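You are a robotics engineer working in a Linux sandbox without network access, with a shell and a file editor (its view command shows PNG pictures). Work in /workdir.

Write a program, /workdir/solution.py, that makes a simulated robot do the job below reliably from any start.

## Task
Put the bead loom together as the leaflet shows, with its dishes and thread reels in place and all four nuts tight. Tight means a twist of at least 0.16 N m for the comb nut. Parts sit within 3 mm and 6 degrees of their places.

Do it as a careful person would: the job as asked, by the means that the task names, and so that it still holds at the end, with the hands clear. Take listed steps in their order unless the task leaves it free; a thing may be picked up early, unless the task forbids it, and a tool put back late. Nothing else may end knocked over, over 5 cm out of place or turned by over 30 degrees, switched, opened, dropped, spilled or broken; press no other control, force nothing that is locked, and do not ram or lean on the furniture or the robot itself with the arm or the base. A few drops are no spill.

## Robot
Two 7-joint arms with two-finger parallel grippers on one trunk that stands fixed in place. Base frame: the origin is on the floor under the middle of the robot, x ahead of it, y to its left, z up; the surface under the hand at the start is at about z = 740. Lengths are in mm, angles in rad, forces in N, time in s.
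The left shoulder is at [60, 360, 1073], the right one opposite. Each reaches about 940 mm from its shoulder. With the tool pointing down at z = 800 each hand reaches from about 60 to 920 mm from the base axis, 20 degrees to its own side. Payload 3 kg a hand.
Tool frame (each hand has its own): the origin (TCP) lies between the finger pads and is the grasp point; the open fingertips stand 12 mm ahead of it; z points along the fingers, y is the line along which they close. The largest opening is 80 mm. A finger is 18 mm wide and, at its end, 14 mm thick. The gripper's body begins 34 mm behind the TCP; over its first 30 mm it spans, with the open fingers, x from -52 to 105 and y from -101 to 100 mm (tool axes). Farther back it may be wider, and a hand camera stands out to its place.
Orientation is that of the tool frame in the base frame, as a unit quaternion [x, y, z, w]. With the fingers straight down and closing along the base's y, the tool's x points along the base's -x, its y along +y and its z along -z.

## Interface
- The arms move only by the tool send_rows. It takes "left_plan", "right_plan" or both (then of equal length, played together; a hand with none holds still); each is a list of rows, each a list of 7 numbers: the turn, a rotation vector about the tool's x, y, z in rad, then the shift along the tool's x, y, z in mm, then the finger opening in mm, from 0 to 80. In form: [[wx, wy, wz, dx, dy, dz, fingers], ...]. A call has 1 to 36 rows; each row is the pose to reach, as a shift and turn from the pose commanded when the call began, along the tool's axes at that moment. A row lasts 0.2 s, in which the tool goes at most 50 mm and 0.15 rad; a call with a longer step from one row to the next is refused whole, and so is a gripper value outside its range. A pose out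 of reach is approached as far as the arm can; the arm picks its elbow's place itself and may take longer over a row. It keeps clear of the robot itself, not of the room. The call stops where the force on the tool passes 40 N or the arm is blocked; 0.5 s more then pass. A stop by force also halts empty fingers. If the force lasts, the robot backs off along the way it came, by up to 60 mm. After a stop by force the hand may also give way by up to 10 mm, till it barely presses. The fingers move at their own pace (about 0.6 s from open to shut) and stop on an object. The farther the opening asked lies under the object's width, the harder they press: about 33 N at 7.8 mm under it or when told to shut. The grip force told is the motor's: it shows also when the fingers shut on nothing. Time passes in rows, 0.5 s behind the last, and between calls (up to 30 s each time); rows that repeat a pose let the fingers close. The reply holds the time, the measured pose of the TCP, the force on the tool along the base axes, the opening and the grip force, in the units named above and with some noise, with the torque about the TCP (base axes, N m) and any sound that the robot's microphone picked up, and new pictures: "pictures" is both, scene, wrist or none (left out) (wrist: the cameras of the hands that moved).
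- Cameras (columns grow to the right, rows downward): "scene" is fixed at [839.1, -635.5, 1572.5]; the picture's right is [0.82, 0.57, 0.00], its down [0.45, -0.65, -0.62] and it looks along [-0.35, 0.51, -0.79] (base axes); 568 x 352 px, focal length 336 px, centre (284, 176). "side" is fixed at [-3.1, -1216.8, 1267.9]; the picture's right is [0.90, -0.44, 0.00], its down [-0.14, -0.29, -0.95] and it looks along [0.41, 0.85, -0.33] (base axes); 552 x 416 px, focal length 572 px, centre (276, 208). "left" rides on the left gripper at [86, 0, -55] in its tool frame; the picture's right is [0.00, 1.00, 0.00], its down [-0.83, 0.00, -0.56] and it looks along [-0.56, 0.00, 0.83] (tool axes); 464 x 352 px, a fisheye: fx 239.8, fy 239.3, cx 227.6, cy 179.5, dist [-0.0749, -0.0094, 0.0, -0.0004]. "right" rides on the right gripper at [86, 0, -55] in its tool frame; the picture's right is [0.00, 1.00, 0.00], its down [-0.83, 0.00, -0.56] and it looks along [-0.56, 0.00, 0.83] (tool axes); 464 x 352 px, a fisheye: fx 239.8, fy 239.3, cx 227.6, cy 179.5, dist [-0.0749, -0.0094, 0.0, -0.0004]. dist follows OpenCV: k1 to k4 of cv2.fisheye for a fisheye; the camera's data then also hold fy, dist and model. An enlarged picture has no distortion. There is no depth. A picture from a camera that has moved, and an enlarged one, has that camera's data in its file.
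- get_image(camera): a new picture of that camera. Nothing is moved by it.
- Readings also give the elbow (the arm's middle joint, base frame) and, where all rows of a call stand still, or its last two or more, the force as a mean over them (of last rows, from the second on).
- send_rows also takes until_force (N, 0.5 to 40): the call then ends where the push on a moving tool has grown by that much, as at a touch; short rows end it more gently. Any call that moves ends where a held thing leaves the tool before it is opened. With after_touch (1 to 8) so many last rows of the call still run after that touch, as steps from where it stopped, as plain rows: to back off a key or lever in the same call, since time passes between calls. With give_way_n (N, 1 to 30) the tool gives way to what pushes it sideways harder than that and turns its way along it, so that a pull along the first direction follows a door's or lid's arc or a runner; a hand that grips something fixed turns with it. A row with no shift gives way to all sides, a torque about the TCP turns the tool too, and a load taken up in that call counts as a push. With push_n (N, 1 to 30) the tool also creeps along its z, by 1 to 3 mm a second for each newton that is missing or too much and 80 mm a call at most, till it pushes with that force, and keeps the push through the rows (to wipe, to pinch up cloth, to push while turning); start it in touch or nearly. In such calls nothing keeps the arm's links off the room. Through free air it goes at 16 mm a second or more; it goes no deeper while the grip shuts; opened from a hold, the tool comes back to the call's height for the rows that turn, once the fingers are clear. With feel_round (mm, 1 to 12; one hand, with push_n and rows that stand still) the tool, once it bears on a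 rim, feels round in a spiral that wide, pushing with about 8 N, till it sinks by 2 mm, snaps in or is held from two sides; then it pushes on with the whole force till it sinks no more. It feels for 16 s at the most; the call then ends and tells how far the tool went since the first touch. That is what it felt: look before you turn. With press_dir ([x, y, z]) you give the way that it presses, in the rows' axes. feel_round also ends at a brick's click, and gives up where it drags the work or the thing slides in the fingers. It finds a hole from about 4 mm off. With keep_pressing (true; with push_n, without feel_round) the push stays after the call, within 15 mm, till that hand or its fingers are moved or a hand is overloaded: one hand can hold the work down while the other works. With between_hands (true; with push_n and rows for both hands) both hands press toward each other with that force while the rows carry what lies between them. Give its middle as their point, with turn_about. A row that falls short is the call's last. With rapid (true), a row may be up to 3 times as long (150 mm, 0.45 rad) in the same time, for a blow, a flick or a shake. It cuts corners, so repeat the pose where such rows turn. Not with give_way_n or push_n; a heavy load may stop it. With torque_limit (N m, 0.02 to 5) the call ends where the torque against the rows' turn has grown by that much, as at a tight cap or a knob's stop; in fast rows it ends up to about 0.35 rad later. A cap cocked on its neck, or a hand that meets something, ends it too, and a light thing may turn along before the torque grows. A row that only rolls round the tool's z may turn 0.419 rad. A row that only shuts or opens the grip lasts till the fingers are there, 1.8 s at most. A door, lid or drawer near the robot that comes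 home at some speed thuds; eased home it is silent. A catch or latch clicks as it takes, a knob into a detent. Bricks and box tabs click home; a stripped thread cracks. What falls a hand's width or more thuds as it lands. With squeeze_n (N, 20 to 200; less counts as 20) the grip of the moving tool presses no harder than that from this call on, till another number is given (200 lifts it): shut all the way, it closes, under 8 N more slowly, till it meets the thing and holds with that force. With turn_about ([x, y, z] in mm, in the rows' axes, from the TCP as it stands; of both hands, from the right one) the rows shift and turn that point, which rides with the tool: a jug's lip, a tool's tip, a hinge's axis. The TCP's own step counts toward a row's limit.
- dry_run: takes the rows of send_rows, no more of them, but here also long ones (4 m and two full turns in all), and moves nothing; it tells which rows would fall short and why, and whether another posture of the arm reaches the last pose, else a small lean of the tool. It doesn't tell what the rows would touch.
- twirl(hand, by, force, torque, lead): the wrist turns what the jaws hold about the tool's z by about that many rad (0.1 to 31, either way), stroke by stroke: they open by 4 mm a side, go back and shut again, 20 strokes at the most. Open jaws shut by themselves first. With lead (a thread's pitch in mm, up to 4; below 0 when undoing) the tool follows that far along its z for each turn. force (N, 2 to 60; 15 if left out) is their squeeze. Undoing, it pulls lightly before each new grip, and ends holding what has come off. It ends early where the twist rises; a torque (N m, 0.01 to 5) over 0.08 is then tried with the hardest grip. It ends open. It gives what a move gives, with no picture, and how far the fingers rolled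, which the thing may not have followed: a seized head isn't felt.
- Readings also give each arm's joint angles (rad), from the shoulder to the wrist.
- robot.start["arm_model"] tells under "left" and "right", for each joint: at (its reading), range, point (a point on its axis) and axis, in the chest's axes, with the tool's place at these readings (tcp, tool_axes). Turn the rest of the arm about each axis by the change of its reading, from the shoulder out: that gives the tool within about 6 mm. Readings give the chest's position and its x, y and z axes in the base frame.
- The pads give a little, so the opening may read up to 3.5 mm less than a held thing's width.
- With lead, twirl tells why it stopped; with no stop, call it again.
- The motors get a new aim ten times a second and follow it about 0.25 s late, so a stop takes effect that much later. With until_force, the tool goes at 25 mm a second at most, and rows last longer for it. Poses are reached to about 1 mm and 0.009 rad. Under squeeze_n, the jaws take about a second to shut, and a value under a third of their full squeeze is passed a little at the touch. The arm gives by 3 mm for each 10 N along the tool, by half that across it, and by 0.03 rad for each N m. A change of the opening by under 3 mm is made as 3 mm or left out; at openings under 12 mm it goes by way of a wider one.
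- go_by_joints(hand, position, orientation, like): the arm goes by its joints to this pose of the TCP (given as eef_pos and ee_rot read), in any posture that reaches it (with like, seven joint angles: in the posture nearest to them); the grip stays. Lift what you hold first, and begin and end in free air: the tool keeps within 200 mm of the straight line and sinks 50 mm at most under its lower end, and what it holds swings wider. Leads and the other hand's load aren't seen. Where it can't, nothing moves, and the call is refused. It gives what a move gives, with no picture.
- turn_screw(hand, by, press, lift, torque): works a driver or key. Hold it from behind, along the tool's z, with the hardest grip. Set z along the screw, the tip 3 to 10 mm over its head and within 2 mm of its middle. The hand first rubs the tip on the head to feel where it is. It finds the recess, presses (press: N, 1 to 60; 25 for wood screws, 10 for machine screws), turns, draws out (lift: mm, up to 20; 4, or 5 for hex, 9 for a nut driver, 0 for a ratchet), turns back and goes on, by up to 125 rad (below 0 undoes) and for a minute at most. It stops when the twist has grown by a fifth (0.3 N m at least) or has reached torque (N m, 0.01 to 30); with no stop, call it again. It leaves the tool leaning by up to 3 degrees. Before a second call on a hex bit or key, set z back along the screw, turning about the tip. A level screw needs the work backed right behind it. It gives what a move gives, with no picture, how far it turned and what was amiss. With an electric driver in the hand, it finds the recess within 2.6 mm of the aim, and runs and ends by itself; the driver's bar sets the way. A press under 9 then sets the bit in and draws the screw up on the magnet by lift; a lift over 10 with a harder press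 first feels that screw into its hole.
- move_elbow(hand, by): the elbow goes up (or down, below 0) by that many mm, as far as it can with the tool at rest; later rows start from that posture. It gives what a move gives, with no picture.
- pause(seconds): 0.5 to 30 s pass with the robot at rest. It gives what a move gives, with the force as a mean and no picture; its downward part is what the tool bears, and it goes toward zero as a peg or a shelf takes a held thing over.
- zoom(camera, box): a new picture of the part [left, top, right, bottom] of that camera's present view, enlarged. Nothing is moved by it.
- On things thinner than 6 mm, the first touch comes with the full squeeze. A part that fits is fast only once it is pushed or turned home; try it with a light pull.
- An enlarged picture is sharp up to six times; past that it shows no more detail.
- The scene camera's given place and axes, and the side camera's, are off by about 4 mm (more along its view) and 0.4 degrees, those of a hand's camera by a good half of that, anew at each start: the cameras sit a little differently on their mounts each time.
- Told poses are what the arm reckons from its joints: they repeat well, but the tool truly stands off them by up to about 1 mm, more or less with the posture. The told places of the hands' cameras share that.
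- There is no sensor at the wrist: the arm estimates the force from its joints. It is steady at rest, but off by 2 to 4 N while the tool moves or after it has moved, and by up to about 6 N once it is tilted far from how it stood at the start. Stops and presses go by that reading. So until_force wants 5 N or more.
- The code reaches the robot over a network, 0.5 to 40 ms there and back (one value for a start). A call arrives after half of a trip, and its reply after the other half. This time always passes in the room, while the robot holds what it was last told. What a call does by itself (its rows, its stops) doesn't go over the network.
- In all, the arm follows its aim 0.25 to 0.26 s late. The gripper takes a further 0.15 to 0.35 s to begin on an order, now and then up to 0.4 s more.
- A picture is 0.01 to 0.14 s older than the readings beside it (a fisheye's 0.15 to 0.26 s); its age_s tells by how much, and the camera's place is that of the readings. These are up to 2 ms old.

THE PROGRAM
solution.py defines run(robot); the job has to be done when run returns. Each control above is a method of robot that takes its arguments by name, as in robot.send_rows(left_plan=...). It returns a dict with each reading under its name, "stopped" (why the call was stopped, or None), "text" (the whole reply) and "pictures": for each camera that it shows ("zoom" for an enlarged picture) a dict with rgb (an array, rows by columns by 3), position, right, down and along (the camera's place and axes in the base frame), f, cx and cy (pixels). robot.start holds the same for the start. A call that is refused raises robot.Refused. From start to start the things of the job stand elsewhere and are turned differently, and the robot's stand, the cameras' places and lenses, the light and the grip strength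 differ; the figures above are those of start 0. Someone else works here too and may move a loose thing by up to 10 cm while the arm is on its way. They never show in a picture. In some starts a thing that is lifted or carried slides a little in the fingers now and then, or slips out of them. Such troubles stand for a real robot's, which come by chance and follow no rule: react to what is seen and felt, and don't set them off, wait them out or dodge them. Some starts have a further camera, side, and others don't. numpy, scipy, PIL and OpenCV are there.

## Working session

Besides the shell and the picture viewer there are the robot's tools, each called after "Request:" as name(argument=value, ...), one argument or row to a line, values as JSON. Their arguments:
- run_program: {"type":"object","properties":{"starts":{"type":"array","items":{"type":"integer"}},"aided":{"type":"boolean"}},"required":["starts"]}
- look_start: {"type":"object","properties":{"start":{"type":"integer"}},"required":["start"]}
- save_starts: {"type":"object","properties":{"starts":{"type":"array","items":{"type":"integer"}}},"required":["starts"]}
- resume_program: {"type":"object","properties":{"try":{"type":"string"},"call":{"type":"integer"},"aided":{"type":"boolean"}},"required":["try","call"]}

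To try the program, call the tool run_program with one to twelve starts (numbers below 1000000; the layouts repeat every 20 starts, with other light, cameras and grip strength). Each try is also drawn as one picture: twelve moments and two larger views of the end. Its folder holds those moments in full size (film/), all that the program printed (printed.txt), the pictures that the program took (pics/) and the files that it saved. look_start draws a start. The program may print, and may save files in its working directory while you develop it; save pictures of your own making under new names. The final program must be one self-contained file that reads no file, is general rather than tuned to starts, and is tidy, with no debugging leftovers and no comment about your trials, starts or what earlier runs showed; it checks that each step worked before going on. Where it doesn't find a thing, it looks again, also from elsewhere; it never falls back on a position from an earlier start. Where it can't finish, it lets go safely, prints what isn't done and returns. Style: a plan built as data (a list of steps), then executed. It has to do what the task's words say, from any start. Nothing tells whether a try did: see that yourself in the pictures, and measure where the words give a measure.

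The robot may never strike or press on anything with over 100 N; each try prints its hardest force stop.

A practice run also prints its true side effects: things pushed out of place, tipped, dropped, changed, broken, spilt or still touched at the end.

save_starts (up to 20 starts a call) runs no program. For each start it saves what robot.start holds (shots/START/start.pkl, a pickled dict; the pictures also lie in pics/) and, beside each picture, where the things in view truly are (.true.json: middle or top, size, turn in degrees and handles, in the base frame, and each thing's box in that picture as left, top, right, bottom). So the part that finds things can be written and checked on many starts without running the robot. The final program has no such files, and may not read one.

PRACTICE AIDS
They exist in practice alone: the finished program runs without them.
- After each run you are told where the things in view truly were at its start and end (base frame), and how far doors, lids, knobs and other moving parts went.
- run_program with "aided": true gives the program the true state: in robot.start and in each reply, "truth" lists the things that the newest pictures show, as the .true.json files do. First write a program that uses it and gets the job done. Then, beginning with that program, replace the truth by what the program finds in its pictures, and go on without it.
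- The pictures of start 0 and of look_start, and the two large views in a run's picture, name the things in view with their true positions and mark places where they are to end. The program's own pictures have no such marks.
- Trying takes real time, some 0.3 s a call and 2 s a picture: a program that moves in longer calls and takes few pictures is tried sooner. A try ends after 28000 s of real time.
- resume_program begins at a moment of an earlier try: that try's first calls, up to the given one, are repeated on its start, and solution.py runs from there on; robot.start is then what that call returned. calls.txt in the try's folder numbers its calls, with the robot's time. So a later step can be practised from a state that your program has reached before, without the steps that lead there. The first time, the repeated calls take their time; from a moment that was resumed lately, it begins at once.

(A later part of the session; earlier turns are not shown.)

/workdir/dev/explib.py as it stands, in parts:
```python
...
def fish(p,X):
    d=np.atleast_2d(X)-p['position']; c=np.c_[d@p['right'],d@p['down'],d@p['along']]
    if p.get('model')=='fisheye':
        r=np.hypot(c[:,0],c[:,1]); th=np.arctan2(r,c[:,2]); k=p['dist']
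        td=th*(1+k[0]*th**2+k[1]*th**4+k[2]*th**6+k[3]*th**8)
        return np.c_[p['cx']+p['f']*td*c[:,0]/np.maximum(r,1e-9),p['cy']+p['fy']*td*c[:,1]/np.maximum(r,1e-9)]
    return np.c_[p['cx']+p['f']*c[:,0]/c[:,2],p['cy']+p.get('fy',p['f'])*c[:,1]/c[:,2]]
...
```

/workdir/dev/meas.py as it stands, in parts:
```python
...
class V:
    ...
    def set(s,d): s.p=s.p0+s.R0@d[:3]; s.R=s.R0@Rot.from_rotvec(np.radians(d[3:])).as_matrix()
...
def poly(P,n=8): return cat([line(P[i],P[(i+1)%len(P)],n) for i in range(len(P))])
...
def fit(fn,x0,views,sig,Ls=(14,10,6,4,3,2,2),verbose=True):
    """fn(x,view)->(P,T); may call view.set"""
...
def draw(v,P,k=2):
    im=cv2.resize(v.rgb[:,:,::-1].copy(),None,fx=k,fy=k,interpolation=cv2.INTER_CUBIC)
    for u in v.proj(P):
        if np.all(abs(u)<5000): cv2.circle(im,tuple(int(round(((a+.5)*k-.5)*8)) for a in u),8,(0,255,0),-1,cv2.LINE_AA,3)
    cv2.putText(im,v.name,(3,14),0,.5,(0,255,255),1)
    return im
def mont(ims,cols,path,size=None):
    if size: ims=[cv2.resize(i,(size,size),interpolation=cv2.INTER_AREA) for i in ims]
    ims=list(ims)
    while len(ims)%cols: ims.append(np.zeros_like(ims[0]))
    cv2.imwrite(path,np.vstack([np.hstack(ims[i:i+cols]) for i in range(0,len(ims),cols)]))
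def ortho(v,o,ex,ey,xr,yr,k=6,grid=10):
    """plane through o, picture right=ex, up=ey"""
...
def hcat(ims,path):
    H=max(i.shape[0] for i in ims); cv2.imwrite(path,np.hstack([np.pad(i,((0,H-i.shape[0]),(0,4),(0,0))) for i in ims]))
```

View /workdir/v/a.png

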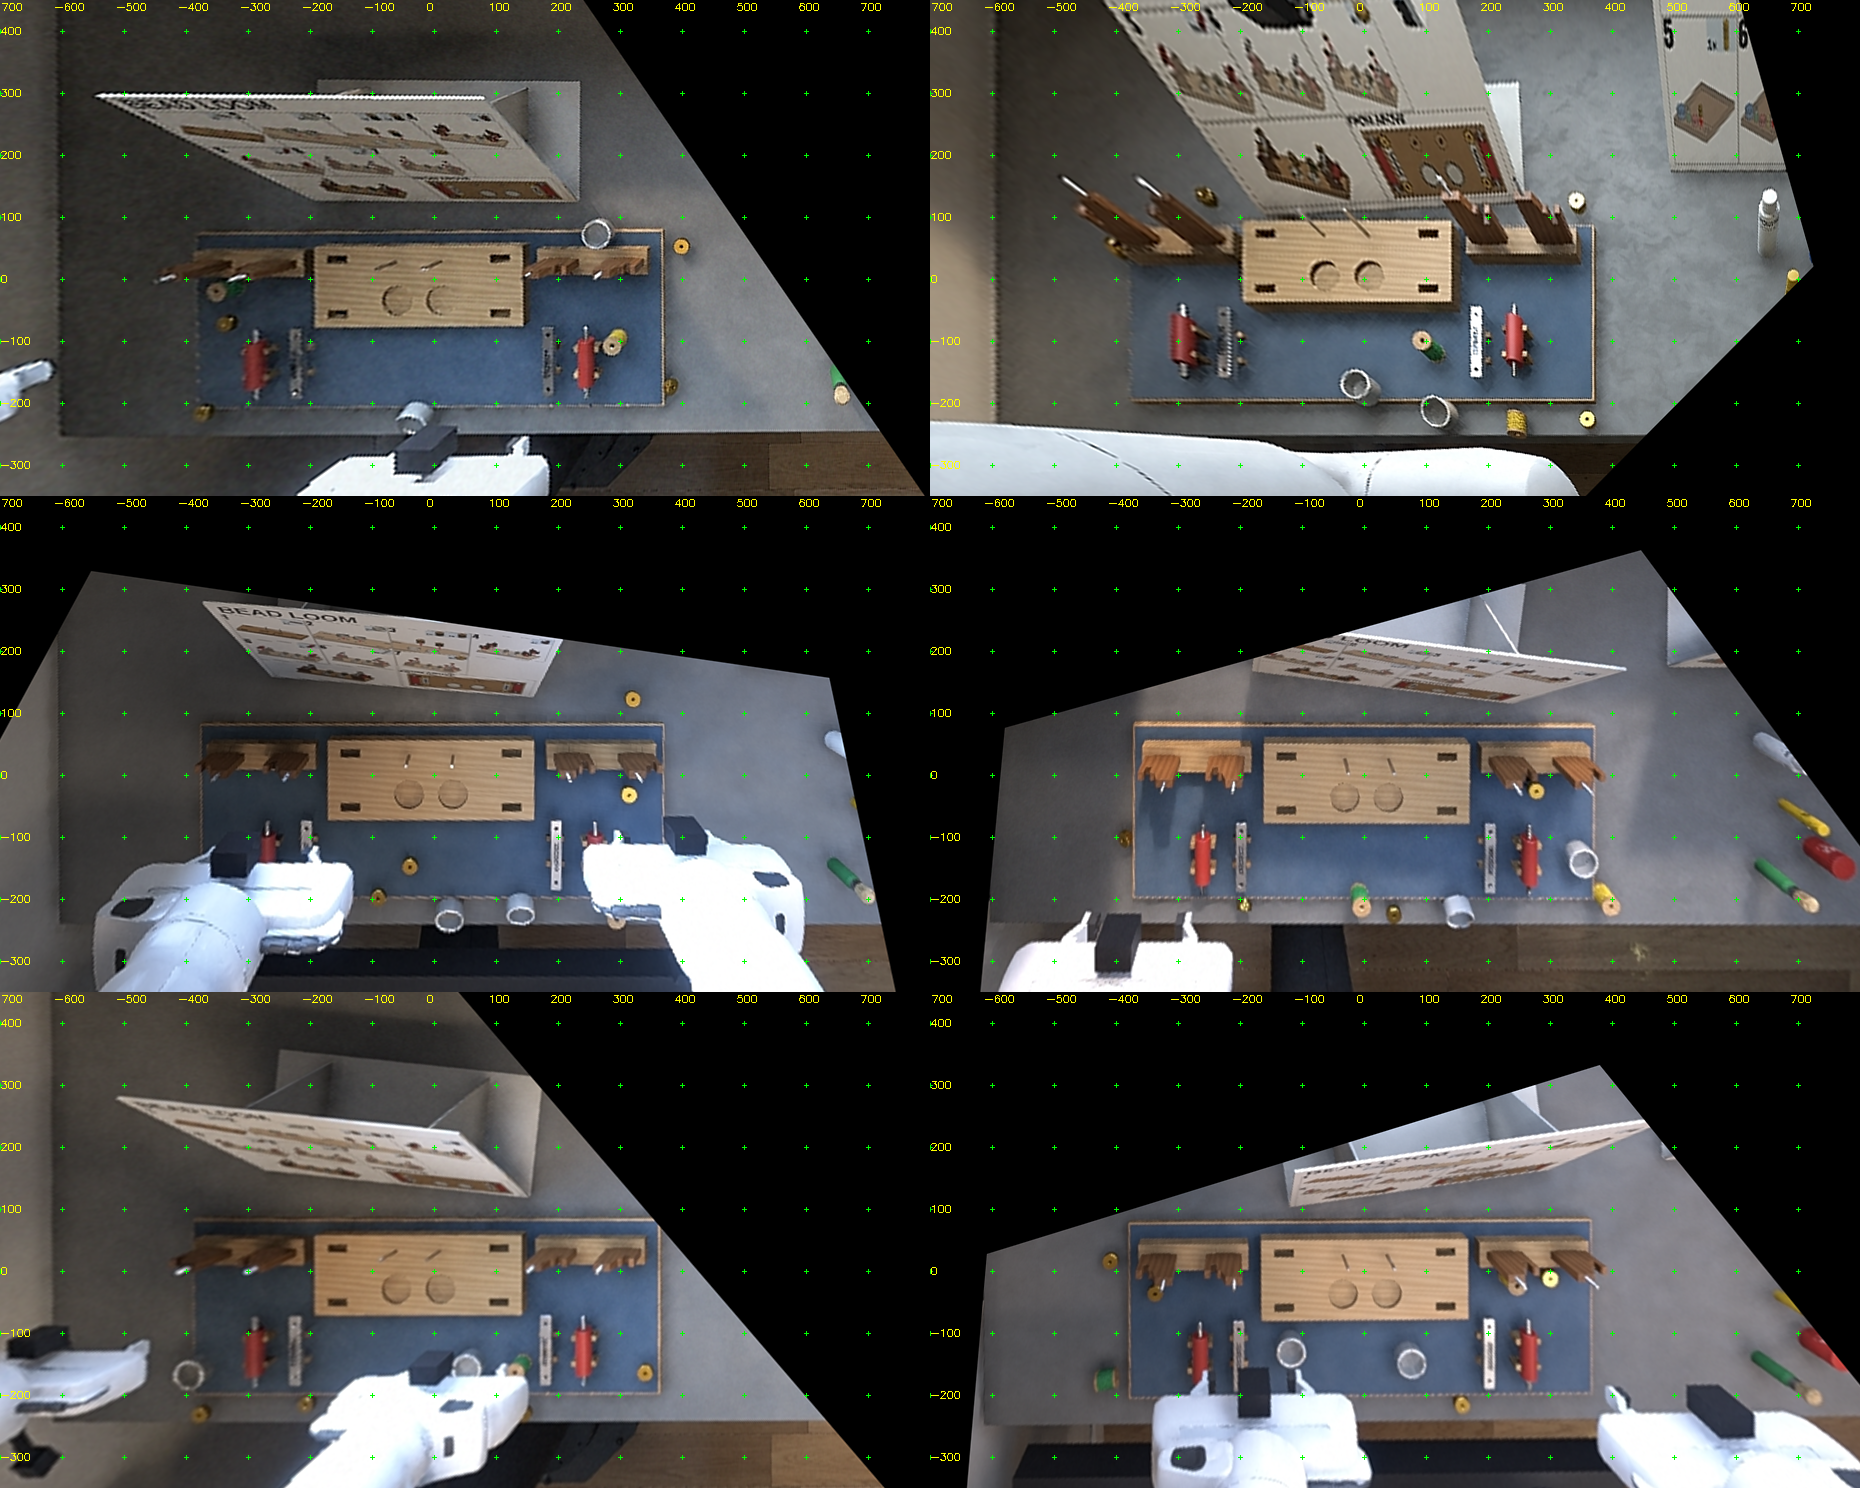

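```bash
cd /workdir/dev; cat > m5.py <<'E'
from meas import *
import json
def load(run,n):
    p=json.load(open(f'../runs/{run}/pics/{n}.json')); p['rgb']=cv2.imread(f'../runs/{run}/pics/{n}.png')[:,:,::-1].copy(); return V(p,n)
cal=np.load('x_board.npy')[:6]
vs=[load('002_start0','001_zoom'),load('002_start0','005_zoom'),load('002_start0','000_scene'),load('002_start0','007_zoom')]
vs[1].set(cal); vs[3].set(cal)
def fn(x,v):
    cx,cy,yaw,w,l,lean,z=x; R=Rot.from_euler('z',yaw,degrees=True).as_matrix(); e=np.array([np.sin(np.radians(lean)),0,np.cos(np.radians(lean))])*l
    P,T=poly([np.array([0,-w/2,0]),np.array([0,w/2,0]),np.array([0,w/2,0])+e,np.array([0,-w/2,0])+e],30)
    return P@R.T+[cx,cy,z],T@R.T
x=fit(fn,[720,-85,0,425,390,22,741],vs,[50,50,5,50,50,10,1],Ls=(30,25,20,14,10,6,4,3))
mont([cv2.resize(draw(v,fn(x,v)[0]),(600,600)) for v in vs[:3]],3,'../v/a.png')
o=pickle.load(open('../runs/005_start0/out.pkl','rb')); o7=pickle.load(open('../runs/007_start0/out.pkl','rb'))
ims=[]
for p,w in((o['fing24'],24),(o7['nut_tw4'],35.2)):
    v=V(p); v.set(cal); t,R=p['tcp']; 
    ims.append(ortho(v,t+R@[8.75,0,0],R@[0,1,0],R@[0,0,1],(-35,35),(-20,20),12,5))
hcat(ims,'../v/b.png')
E
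python3 m5.py
```

```text
fit [721.23 -91.03  -0.53 419.54 315.35  29.25 743.75] med 0.38 inl 0.75 357
```

View /workdir/v/a.png

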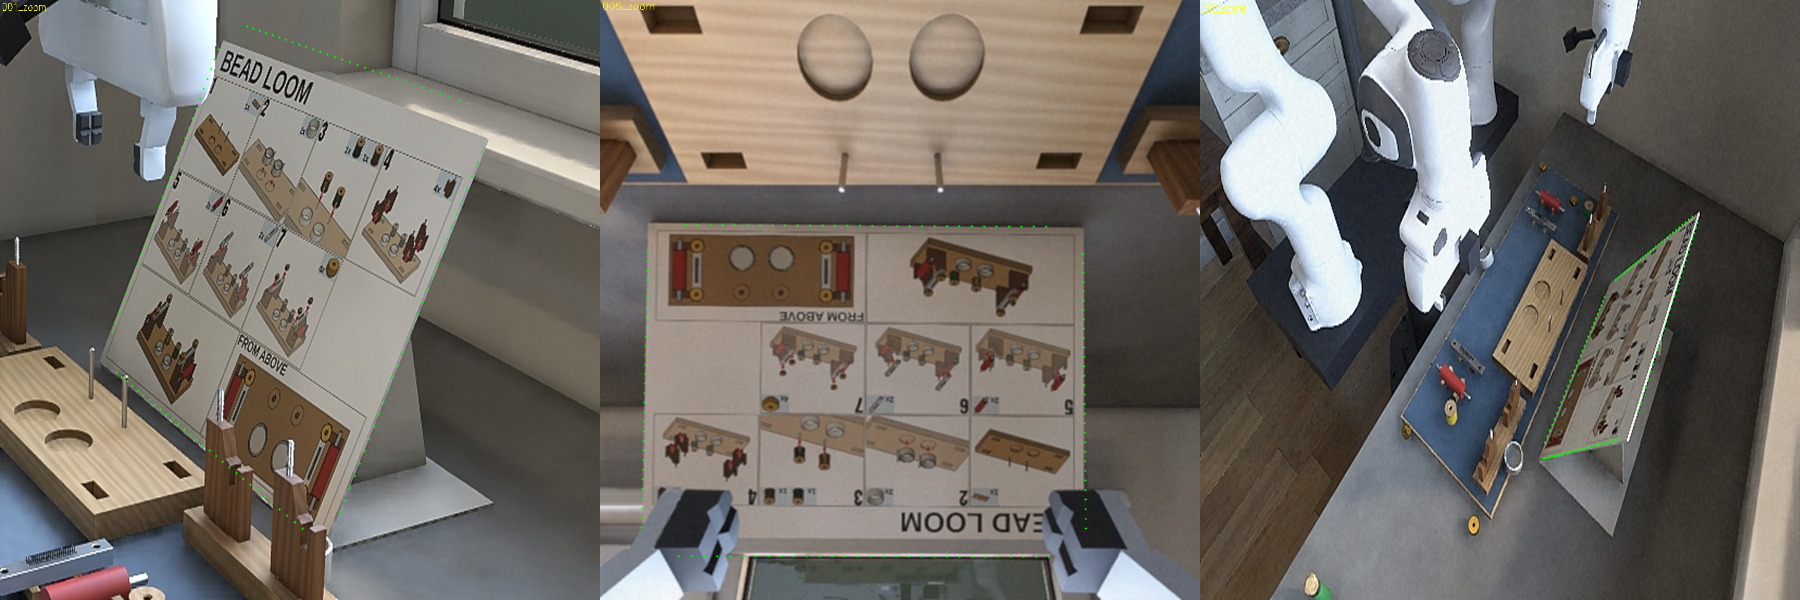

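View /workdir/v/b.png

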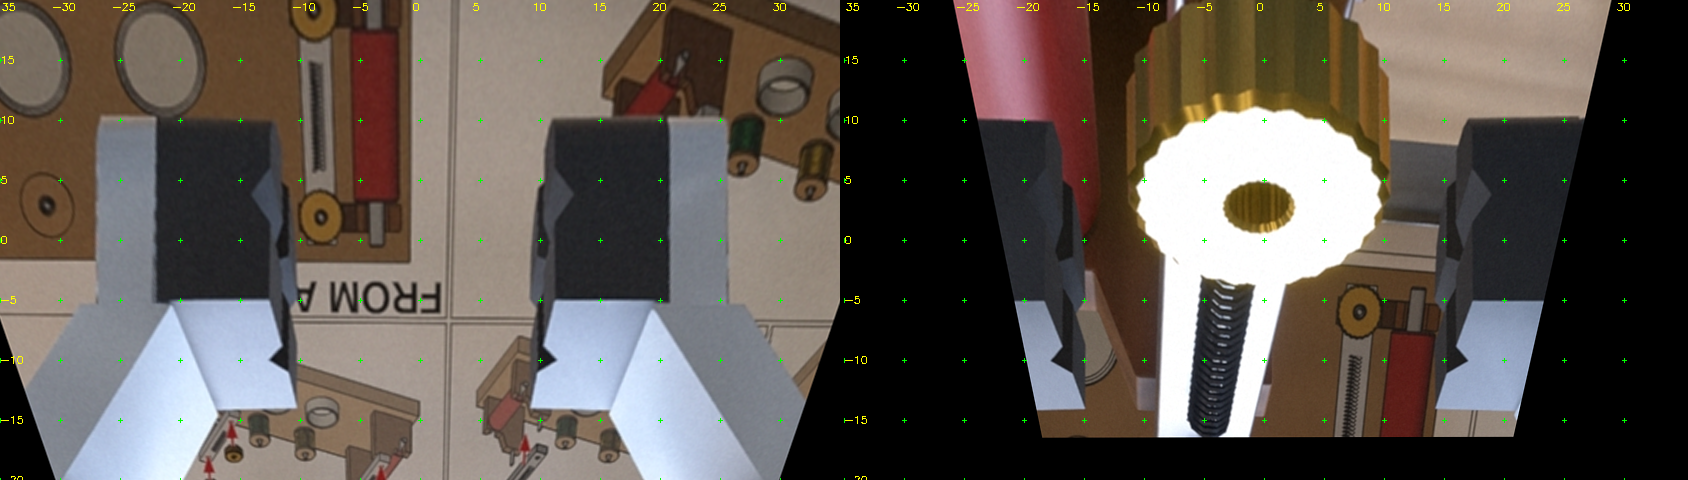

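```bash
cd /workdir/dev; cat > m6.py <<'E'
from meas import *
from explib import fish
ims=[]
for s in range(20):
    st=pickle.load(open(f'../shots/{s}/start.pkl','rb')); row=''
    for h in('left','right'):
        p=st['pictures'][h]; R=Rot.from_quat(st[h+'_ee_rot']).as_matrix(); t=np.array(st[h+'_eef_pos'])
        if s<8: row+=f" {R.T@(p['position']-t)} {(R.T@p['along']*100)} f{p['f']} {p['cx']},{p['cy']} {p['rgb'].shape[:2]}|"
        if h=='right' and s<10:
            P=np.array([[8.75,y*(49.5),z] for y in(-1,1) for z in(-5.5,10)])@R.T+t; u=fish(p,P)
            im=cv2.resize(p['rgb'][:,:,::-1].copy(),None,fx=3,fy=3,interpolation=cv2.INTER_CUBIC)
            for a in u: cv2.circle(im,tuple((a*3).astype(int)),2,(0,255,0),-1)
            a=(u[:2].mean(0)*3).astype(int); b=(u[2:].mean(0)*3).astype(int)
            ims.append(np.hstack([im[a[1]-70:a[1]+70,a[0]-70:a[0]+70],im[b[1]-70:b[1]+70,b[0]-70:b[0]+70]]))
    if s<8: print(s,row,st['pictures']['scene']['f'],st['pictures']['scene']['rgb'].shape)
mont(ims,5,'../v/a.png')
E
python3 m6.py
```

```text
0  [ 86.    -0.33 -55.1 ] [-56.26   0.17  82.67] f239.8 227.6,179.5 (352, 464)| [ 86.31  -1.37 -53.73] [-56.36   0.17  82.6 ] f239.8 227.6,179.5 (352, 464)| 336.4 (352, 568, 3)
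1  [ 85.8  -0.3 -54.8] [-56.23   0.12  82.7 ] f239.8 227.6,179.5 (352, 464)| [ 85.79  -0.83 -54.07] [-56.29  -0.09  82.64] f239.8 227.6,179.5 (352, 464)| 387.0 (352, 568, 3)
2  [ 85.9   -0.09 -54.9 ] [-56.31   0.04  82.64] f239.8 227.6,179.5 (352, 464)| [ 86.3   -0.83 -54.2 ] [-56.27   0.03  82.67] f239.8 227.6,179.5 (352, 464)| 342.6 (352, 568, 3)
3  [ 85.5  -0.4 -54.8] [-56.31   0.05  82.64] f239.8 227.6,179.5 (352, 464)| [ 85.1   -0.63 -54.2 ] [-56.29  -0.    82.65] f239.8 227.6,179.5 (352, 464)| 391.0 (352, 568, 3)
4  [ 85.8   0.1 -54.9] [-56.24   0.07  82.69] f239.8 227.6,179.5 (352, 464)| [ 86.7    0.17 -54.1 ] [-56.23   0.17  82.7 ] f239.8 227.6,179.5 (352, 464)| 475.7 (352, 568, 3)
5  [ 85.4   0.3 -54.7] [-56.21   0.01  82.71] f239.8 227.6,179.5 (352, 464)| [ 86.    0.7 -54.1] [-56.17   0.02  82.74] f239.8 227.6,179.5 (352, 464)| 401.5 (352, 568, 3)
6  [ 85.9   -0.17 -54.7 ] [-56.3    0.    82.64] f239.8 227.6,179.5 (352, 464)| [ 85.6   -1.23 -53.9 ] [-56.23  -0.09  82.69] f239.8 227.6,179.5 (352, 464)| 410.1 (352, 568, 3)
7  [ 85.6  -0.4 -54.5] [-56.3    0.08  82.65] f239.8 227.6,179.5 (352, 464)| [ 85.69  -0.93 -54.27] [-56.17   0.13  82.73] f239.8 227.6,179.5 (352, 464)| 363.7 (352, 568, 3)
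```

View /workdir/v/a.png

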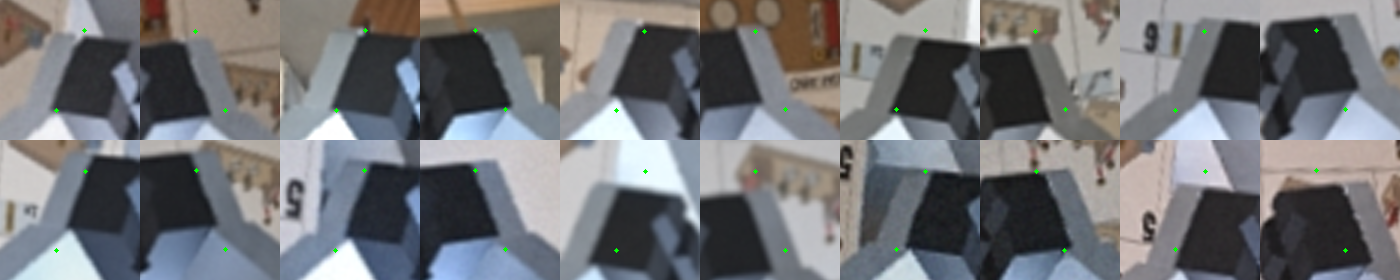

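```bash
cd /workdir/dev; cat > m7.py <<'E'
from meas import *
for r in('005','006','007'):
  o=pickle.load(open(f'../runs/{r}_start0/out.pkl','rb')); last=None
  for k,p in o.items():
    if p['tcp'] is None or k.startswith('hand'): continue
    t,R=p['tcp']
    if last is not None and np.allclose(t,last): continue
    last=t; C=Rot.from_matrix(np.c_[p['right'],p['down'],p['along']]).as_matrix()
    M=np.array([[0,1,0],[-0.8268,0,-0.5625],[-0.5625,0,0.8268]]).T
    R2=C@M.T
    print(k,t,R2.T@(p['position']-t),Rot.from_matrix(R2@R.T).as_rotvec()*1000)
E
python3 m7.py
```

```text
b0 [630.4 -65.  936. ] [ 85.96  -0.9  -53.52] [ 2.68 -1.8   1.36]
b3 [507.  -65.3 962.9] [ 85.98  -1.29 -54.15] [ 1.77 -0.11  1.9 ]
b6 [ 549.1 -136.6  962.5] [ 86.8  -0.  -54.5] [ 0.54 -0.31  0.5 ]
b9 [ 631.3 -137.   962.6] [ 86.13   1.07 -54.24] [ 0.3  -2.18 -0.76]
b12 [ 548.5 -136.6  962.9] [ 86.81   0.2  -54.05] [ 1.15 -1.07  1.13]
b15 [548.8   6.6 962.8] [ 84.87  -0.86 -53.93] [ 2.21 -0.73  0.41]
b18 [593.9 -65.6 911.3] [ 86.02  -0.88 -53.93] [ 1.18 -1.19  2.03]
fing [559.6 -99.6 949.7] [ 86.18  -1.07 -54.19] [ 1.76 -0.22  1.07]
fing24 [559.5 -99.8 949.8] [ 86.11  -1.02 -54.13] [ 1.42 -1.55  1.78]
ch0_pre [ 629.3 -271.2  900.9] [ 86.76   0.72 -54.  ] [ 0.36 -1.2  -0.5 ]
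ch0_hand [ 629.1 -271.4  930.8] [ 86.65   0.53 -54.01] [ 0.47 -0.86 -0.58]
ch0_above [ 552.2 -180.8  857.1] [ 86.66   0.5  -54.09] [ 0.22 -1.15 -0.83]
ch1_pre [ 625.  -372.   897.2] [ 86.49   0.62 -54.05] [-0.82 -1.84  1.08]
ch1_hand [ 625.4 -371.2  926.9] [ 86.77   0.17 -54.17] [ 0.74 -0.61  0.7 ]
ch1_above [ 633.8 -182.4  851.7] [ 86.82   0.38 -53.9 ] [-0.04 -0.71  0.94]
roller_hand [ 473.4 -321.4  900.6] [ 86.21  -1.12 -54.1 ] [ 1.34 -1.47  1.87]
roller_above [ 594.2 -208.5  900.3] [ 85.98  -1.31 -54.04] [1.17 0.03 0.09]
r_above [ 593.8 -208.6  841. ] [ 86.34  -0.85 -54.04] [ 2.44 -1.28  1.2 ]
comb_pre [ 473.9 -260.7  800.5] [ 86.33  -1.16 -53.94] [ 0.91 -1.76  1.7 ]
comb_hand [ 473.8 -261.   900.7] [ 86.24  -1.11 -54.32] [ 1.4  -1.54  1.95]
comb_above [ 594.6 -178.2  877.4] [ 86.15  -0.83 -54.01] [ 1.13 -1.4  -0.12]
comb_done [ 593.7 -178.5  920.3] [ 85.83  -0.76 -54.15] [ 2.2  -1.42  0.93]
nut_pre [ 646.8 -465.4  799.6] [ 86.03  -0.95 -54.15] [ 2.33 -1.42  1.04]
nut_hand [ 647.5 -466.   920.1] [ 86.15  -1.1  -54.11] [ 2.15 -1.    1.57]
nut_above [ 552.  -179.1  883.3] [ 86.33  -0.89 -53.94] [ 1.21 -1.36  1.08]
nut_touch [ 552.4 -179.5  878.5] [ 85.91  -0.77 -54.19] [ 1.43 -1.86  1.21]
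nut_tw0 [ 552.  -179.   877.9] [ 84.35   0.15 -53.86] [ 1.56 -1.68  0.57]
nut_tw1 [ 551.  -180.2  878.4] [ 84.77  -0.04 -53.8 ] [ 1.22  0.15 -0.24]
nut_tw2 [ 550.7 -180.6  877.1] [ 86.66  -0.26 -54.23] [ 2.08 -1.08 -0.31]
nut_tw3 [ 550.4 -180.5  877.3] [ 86.34  -0.89 -54.24] [ 1.13 -0.69  0.83]
nut_tw4 [ 550.2 -180.5  877.5] [ 86.25  -0.83 -54.24] [ 0.86 -1.15  1.25]
```

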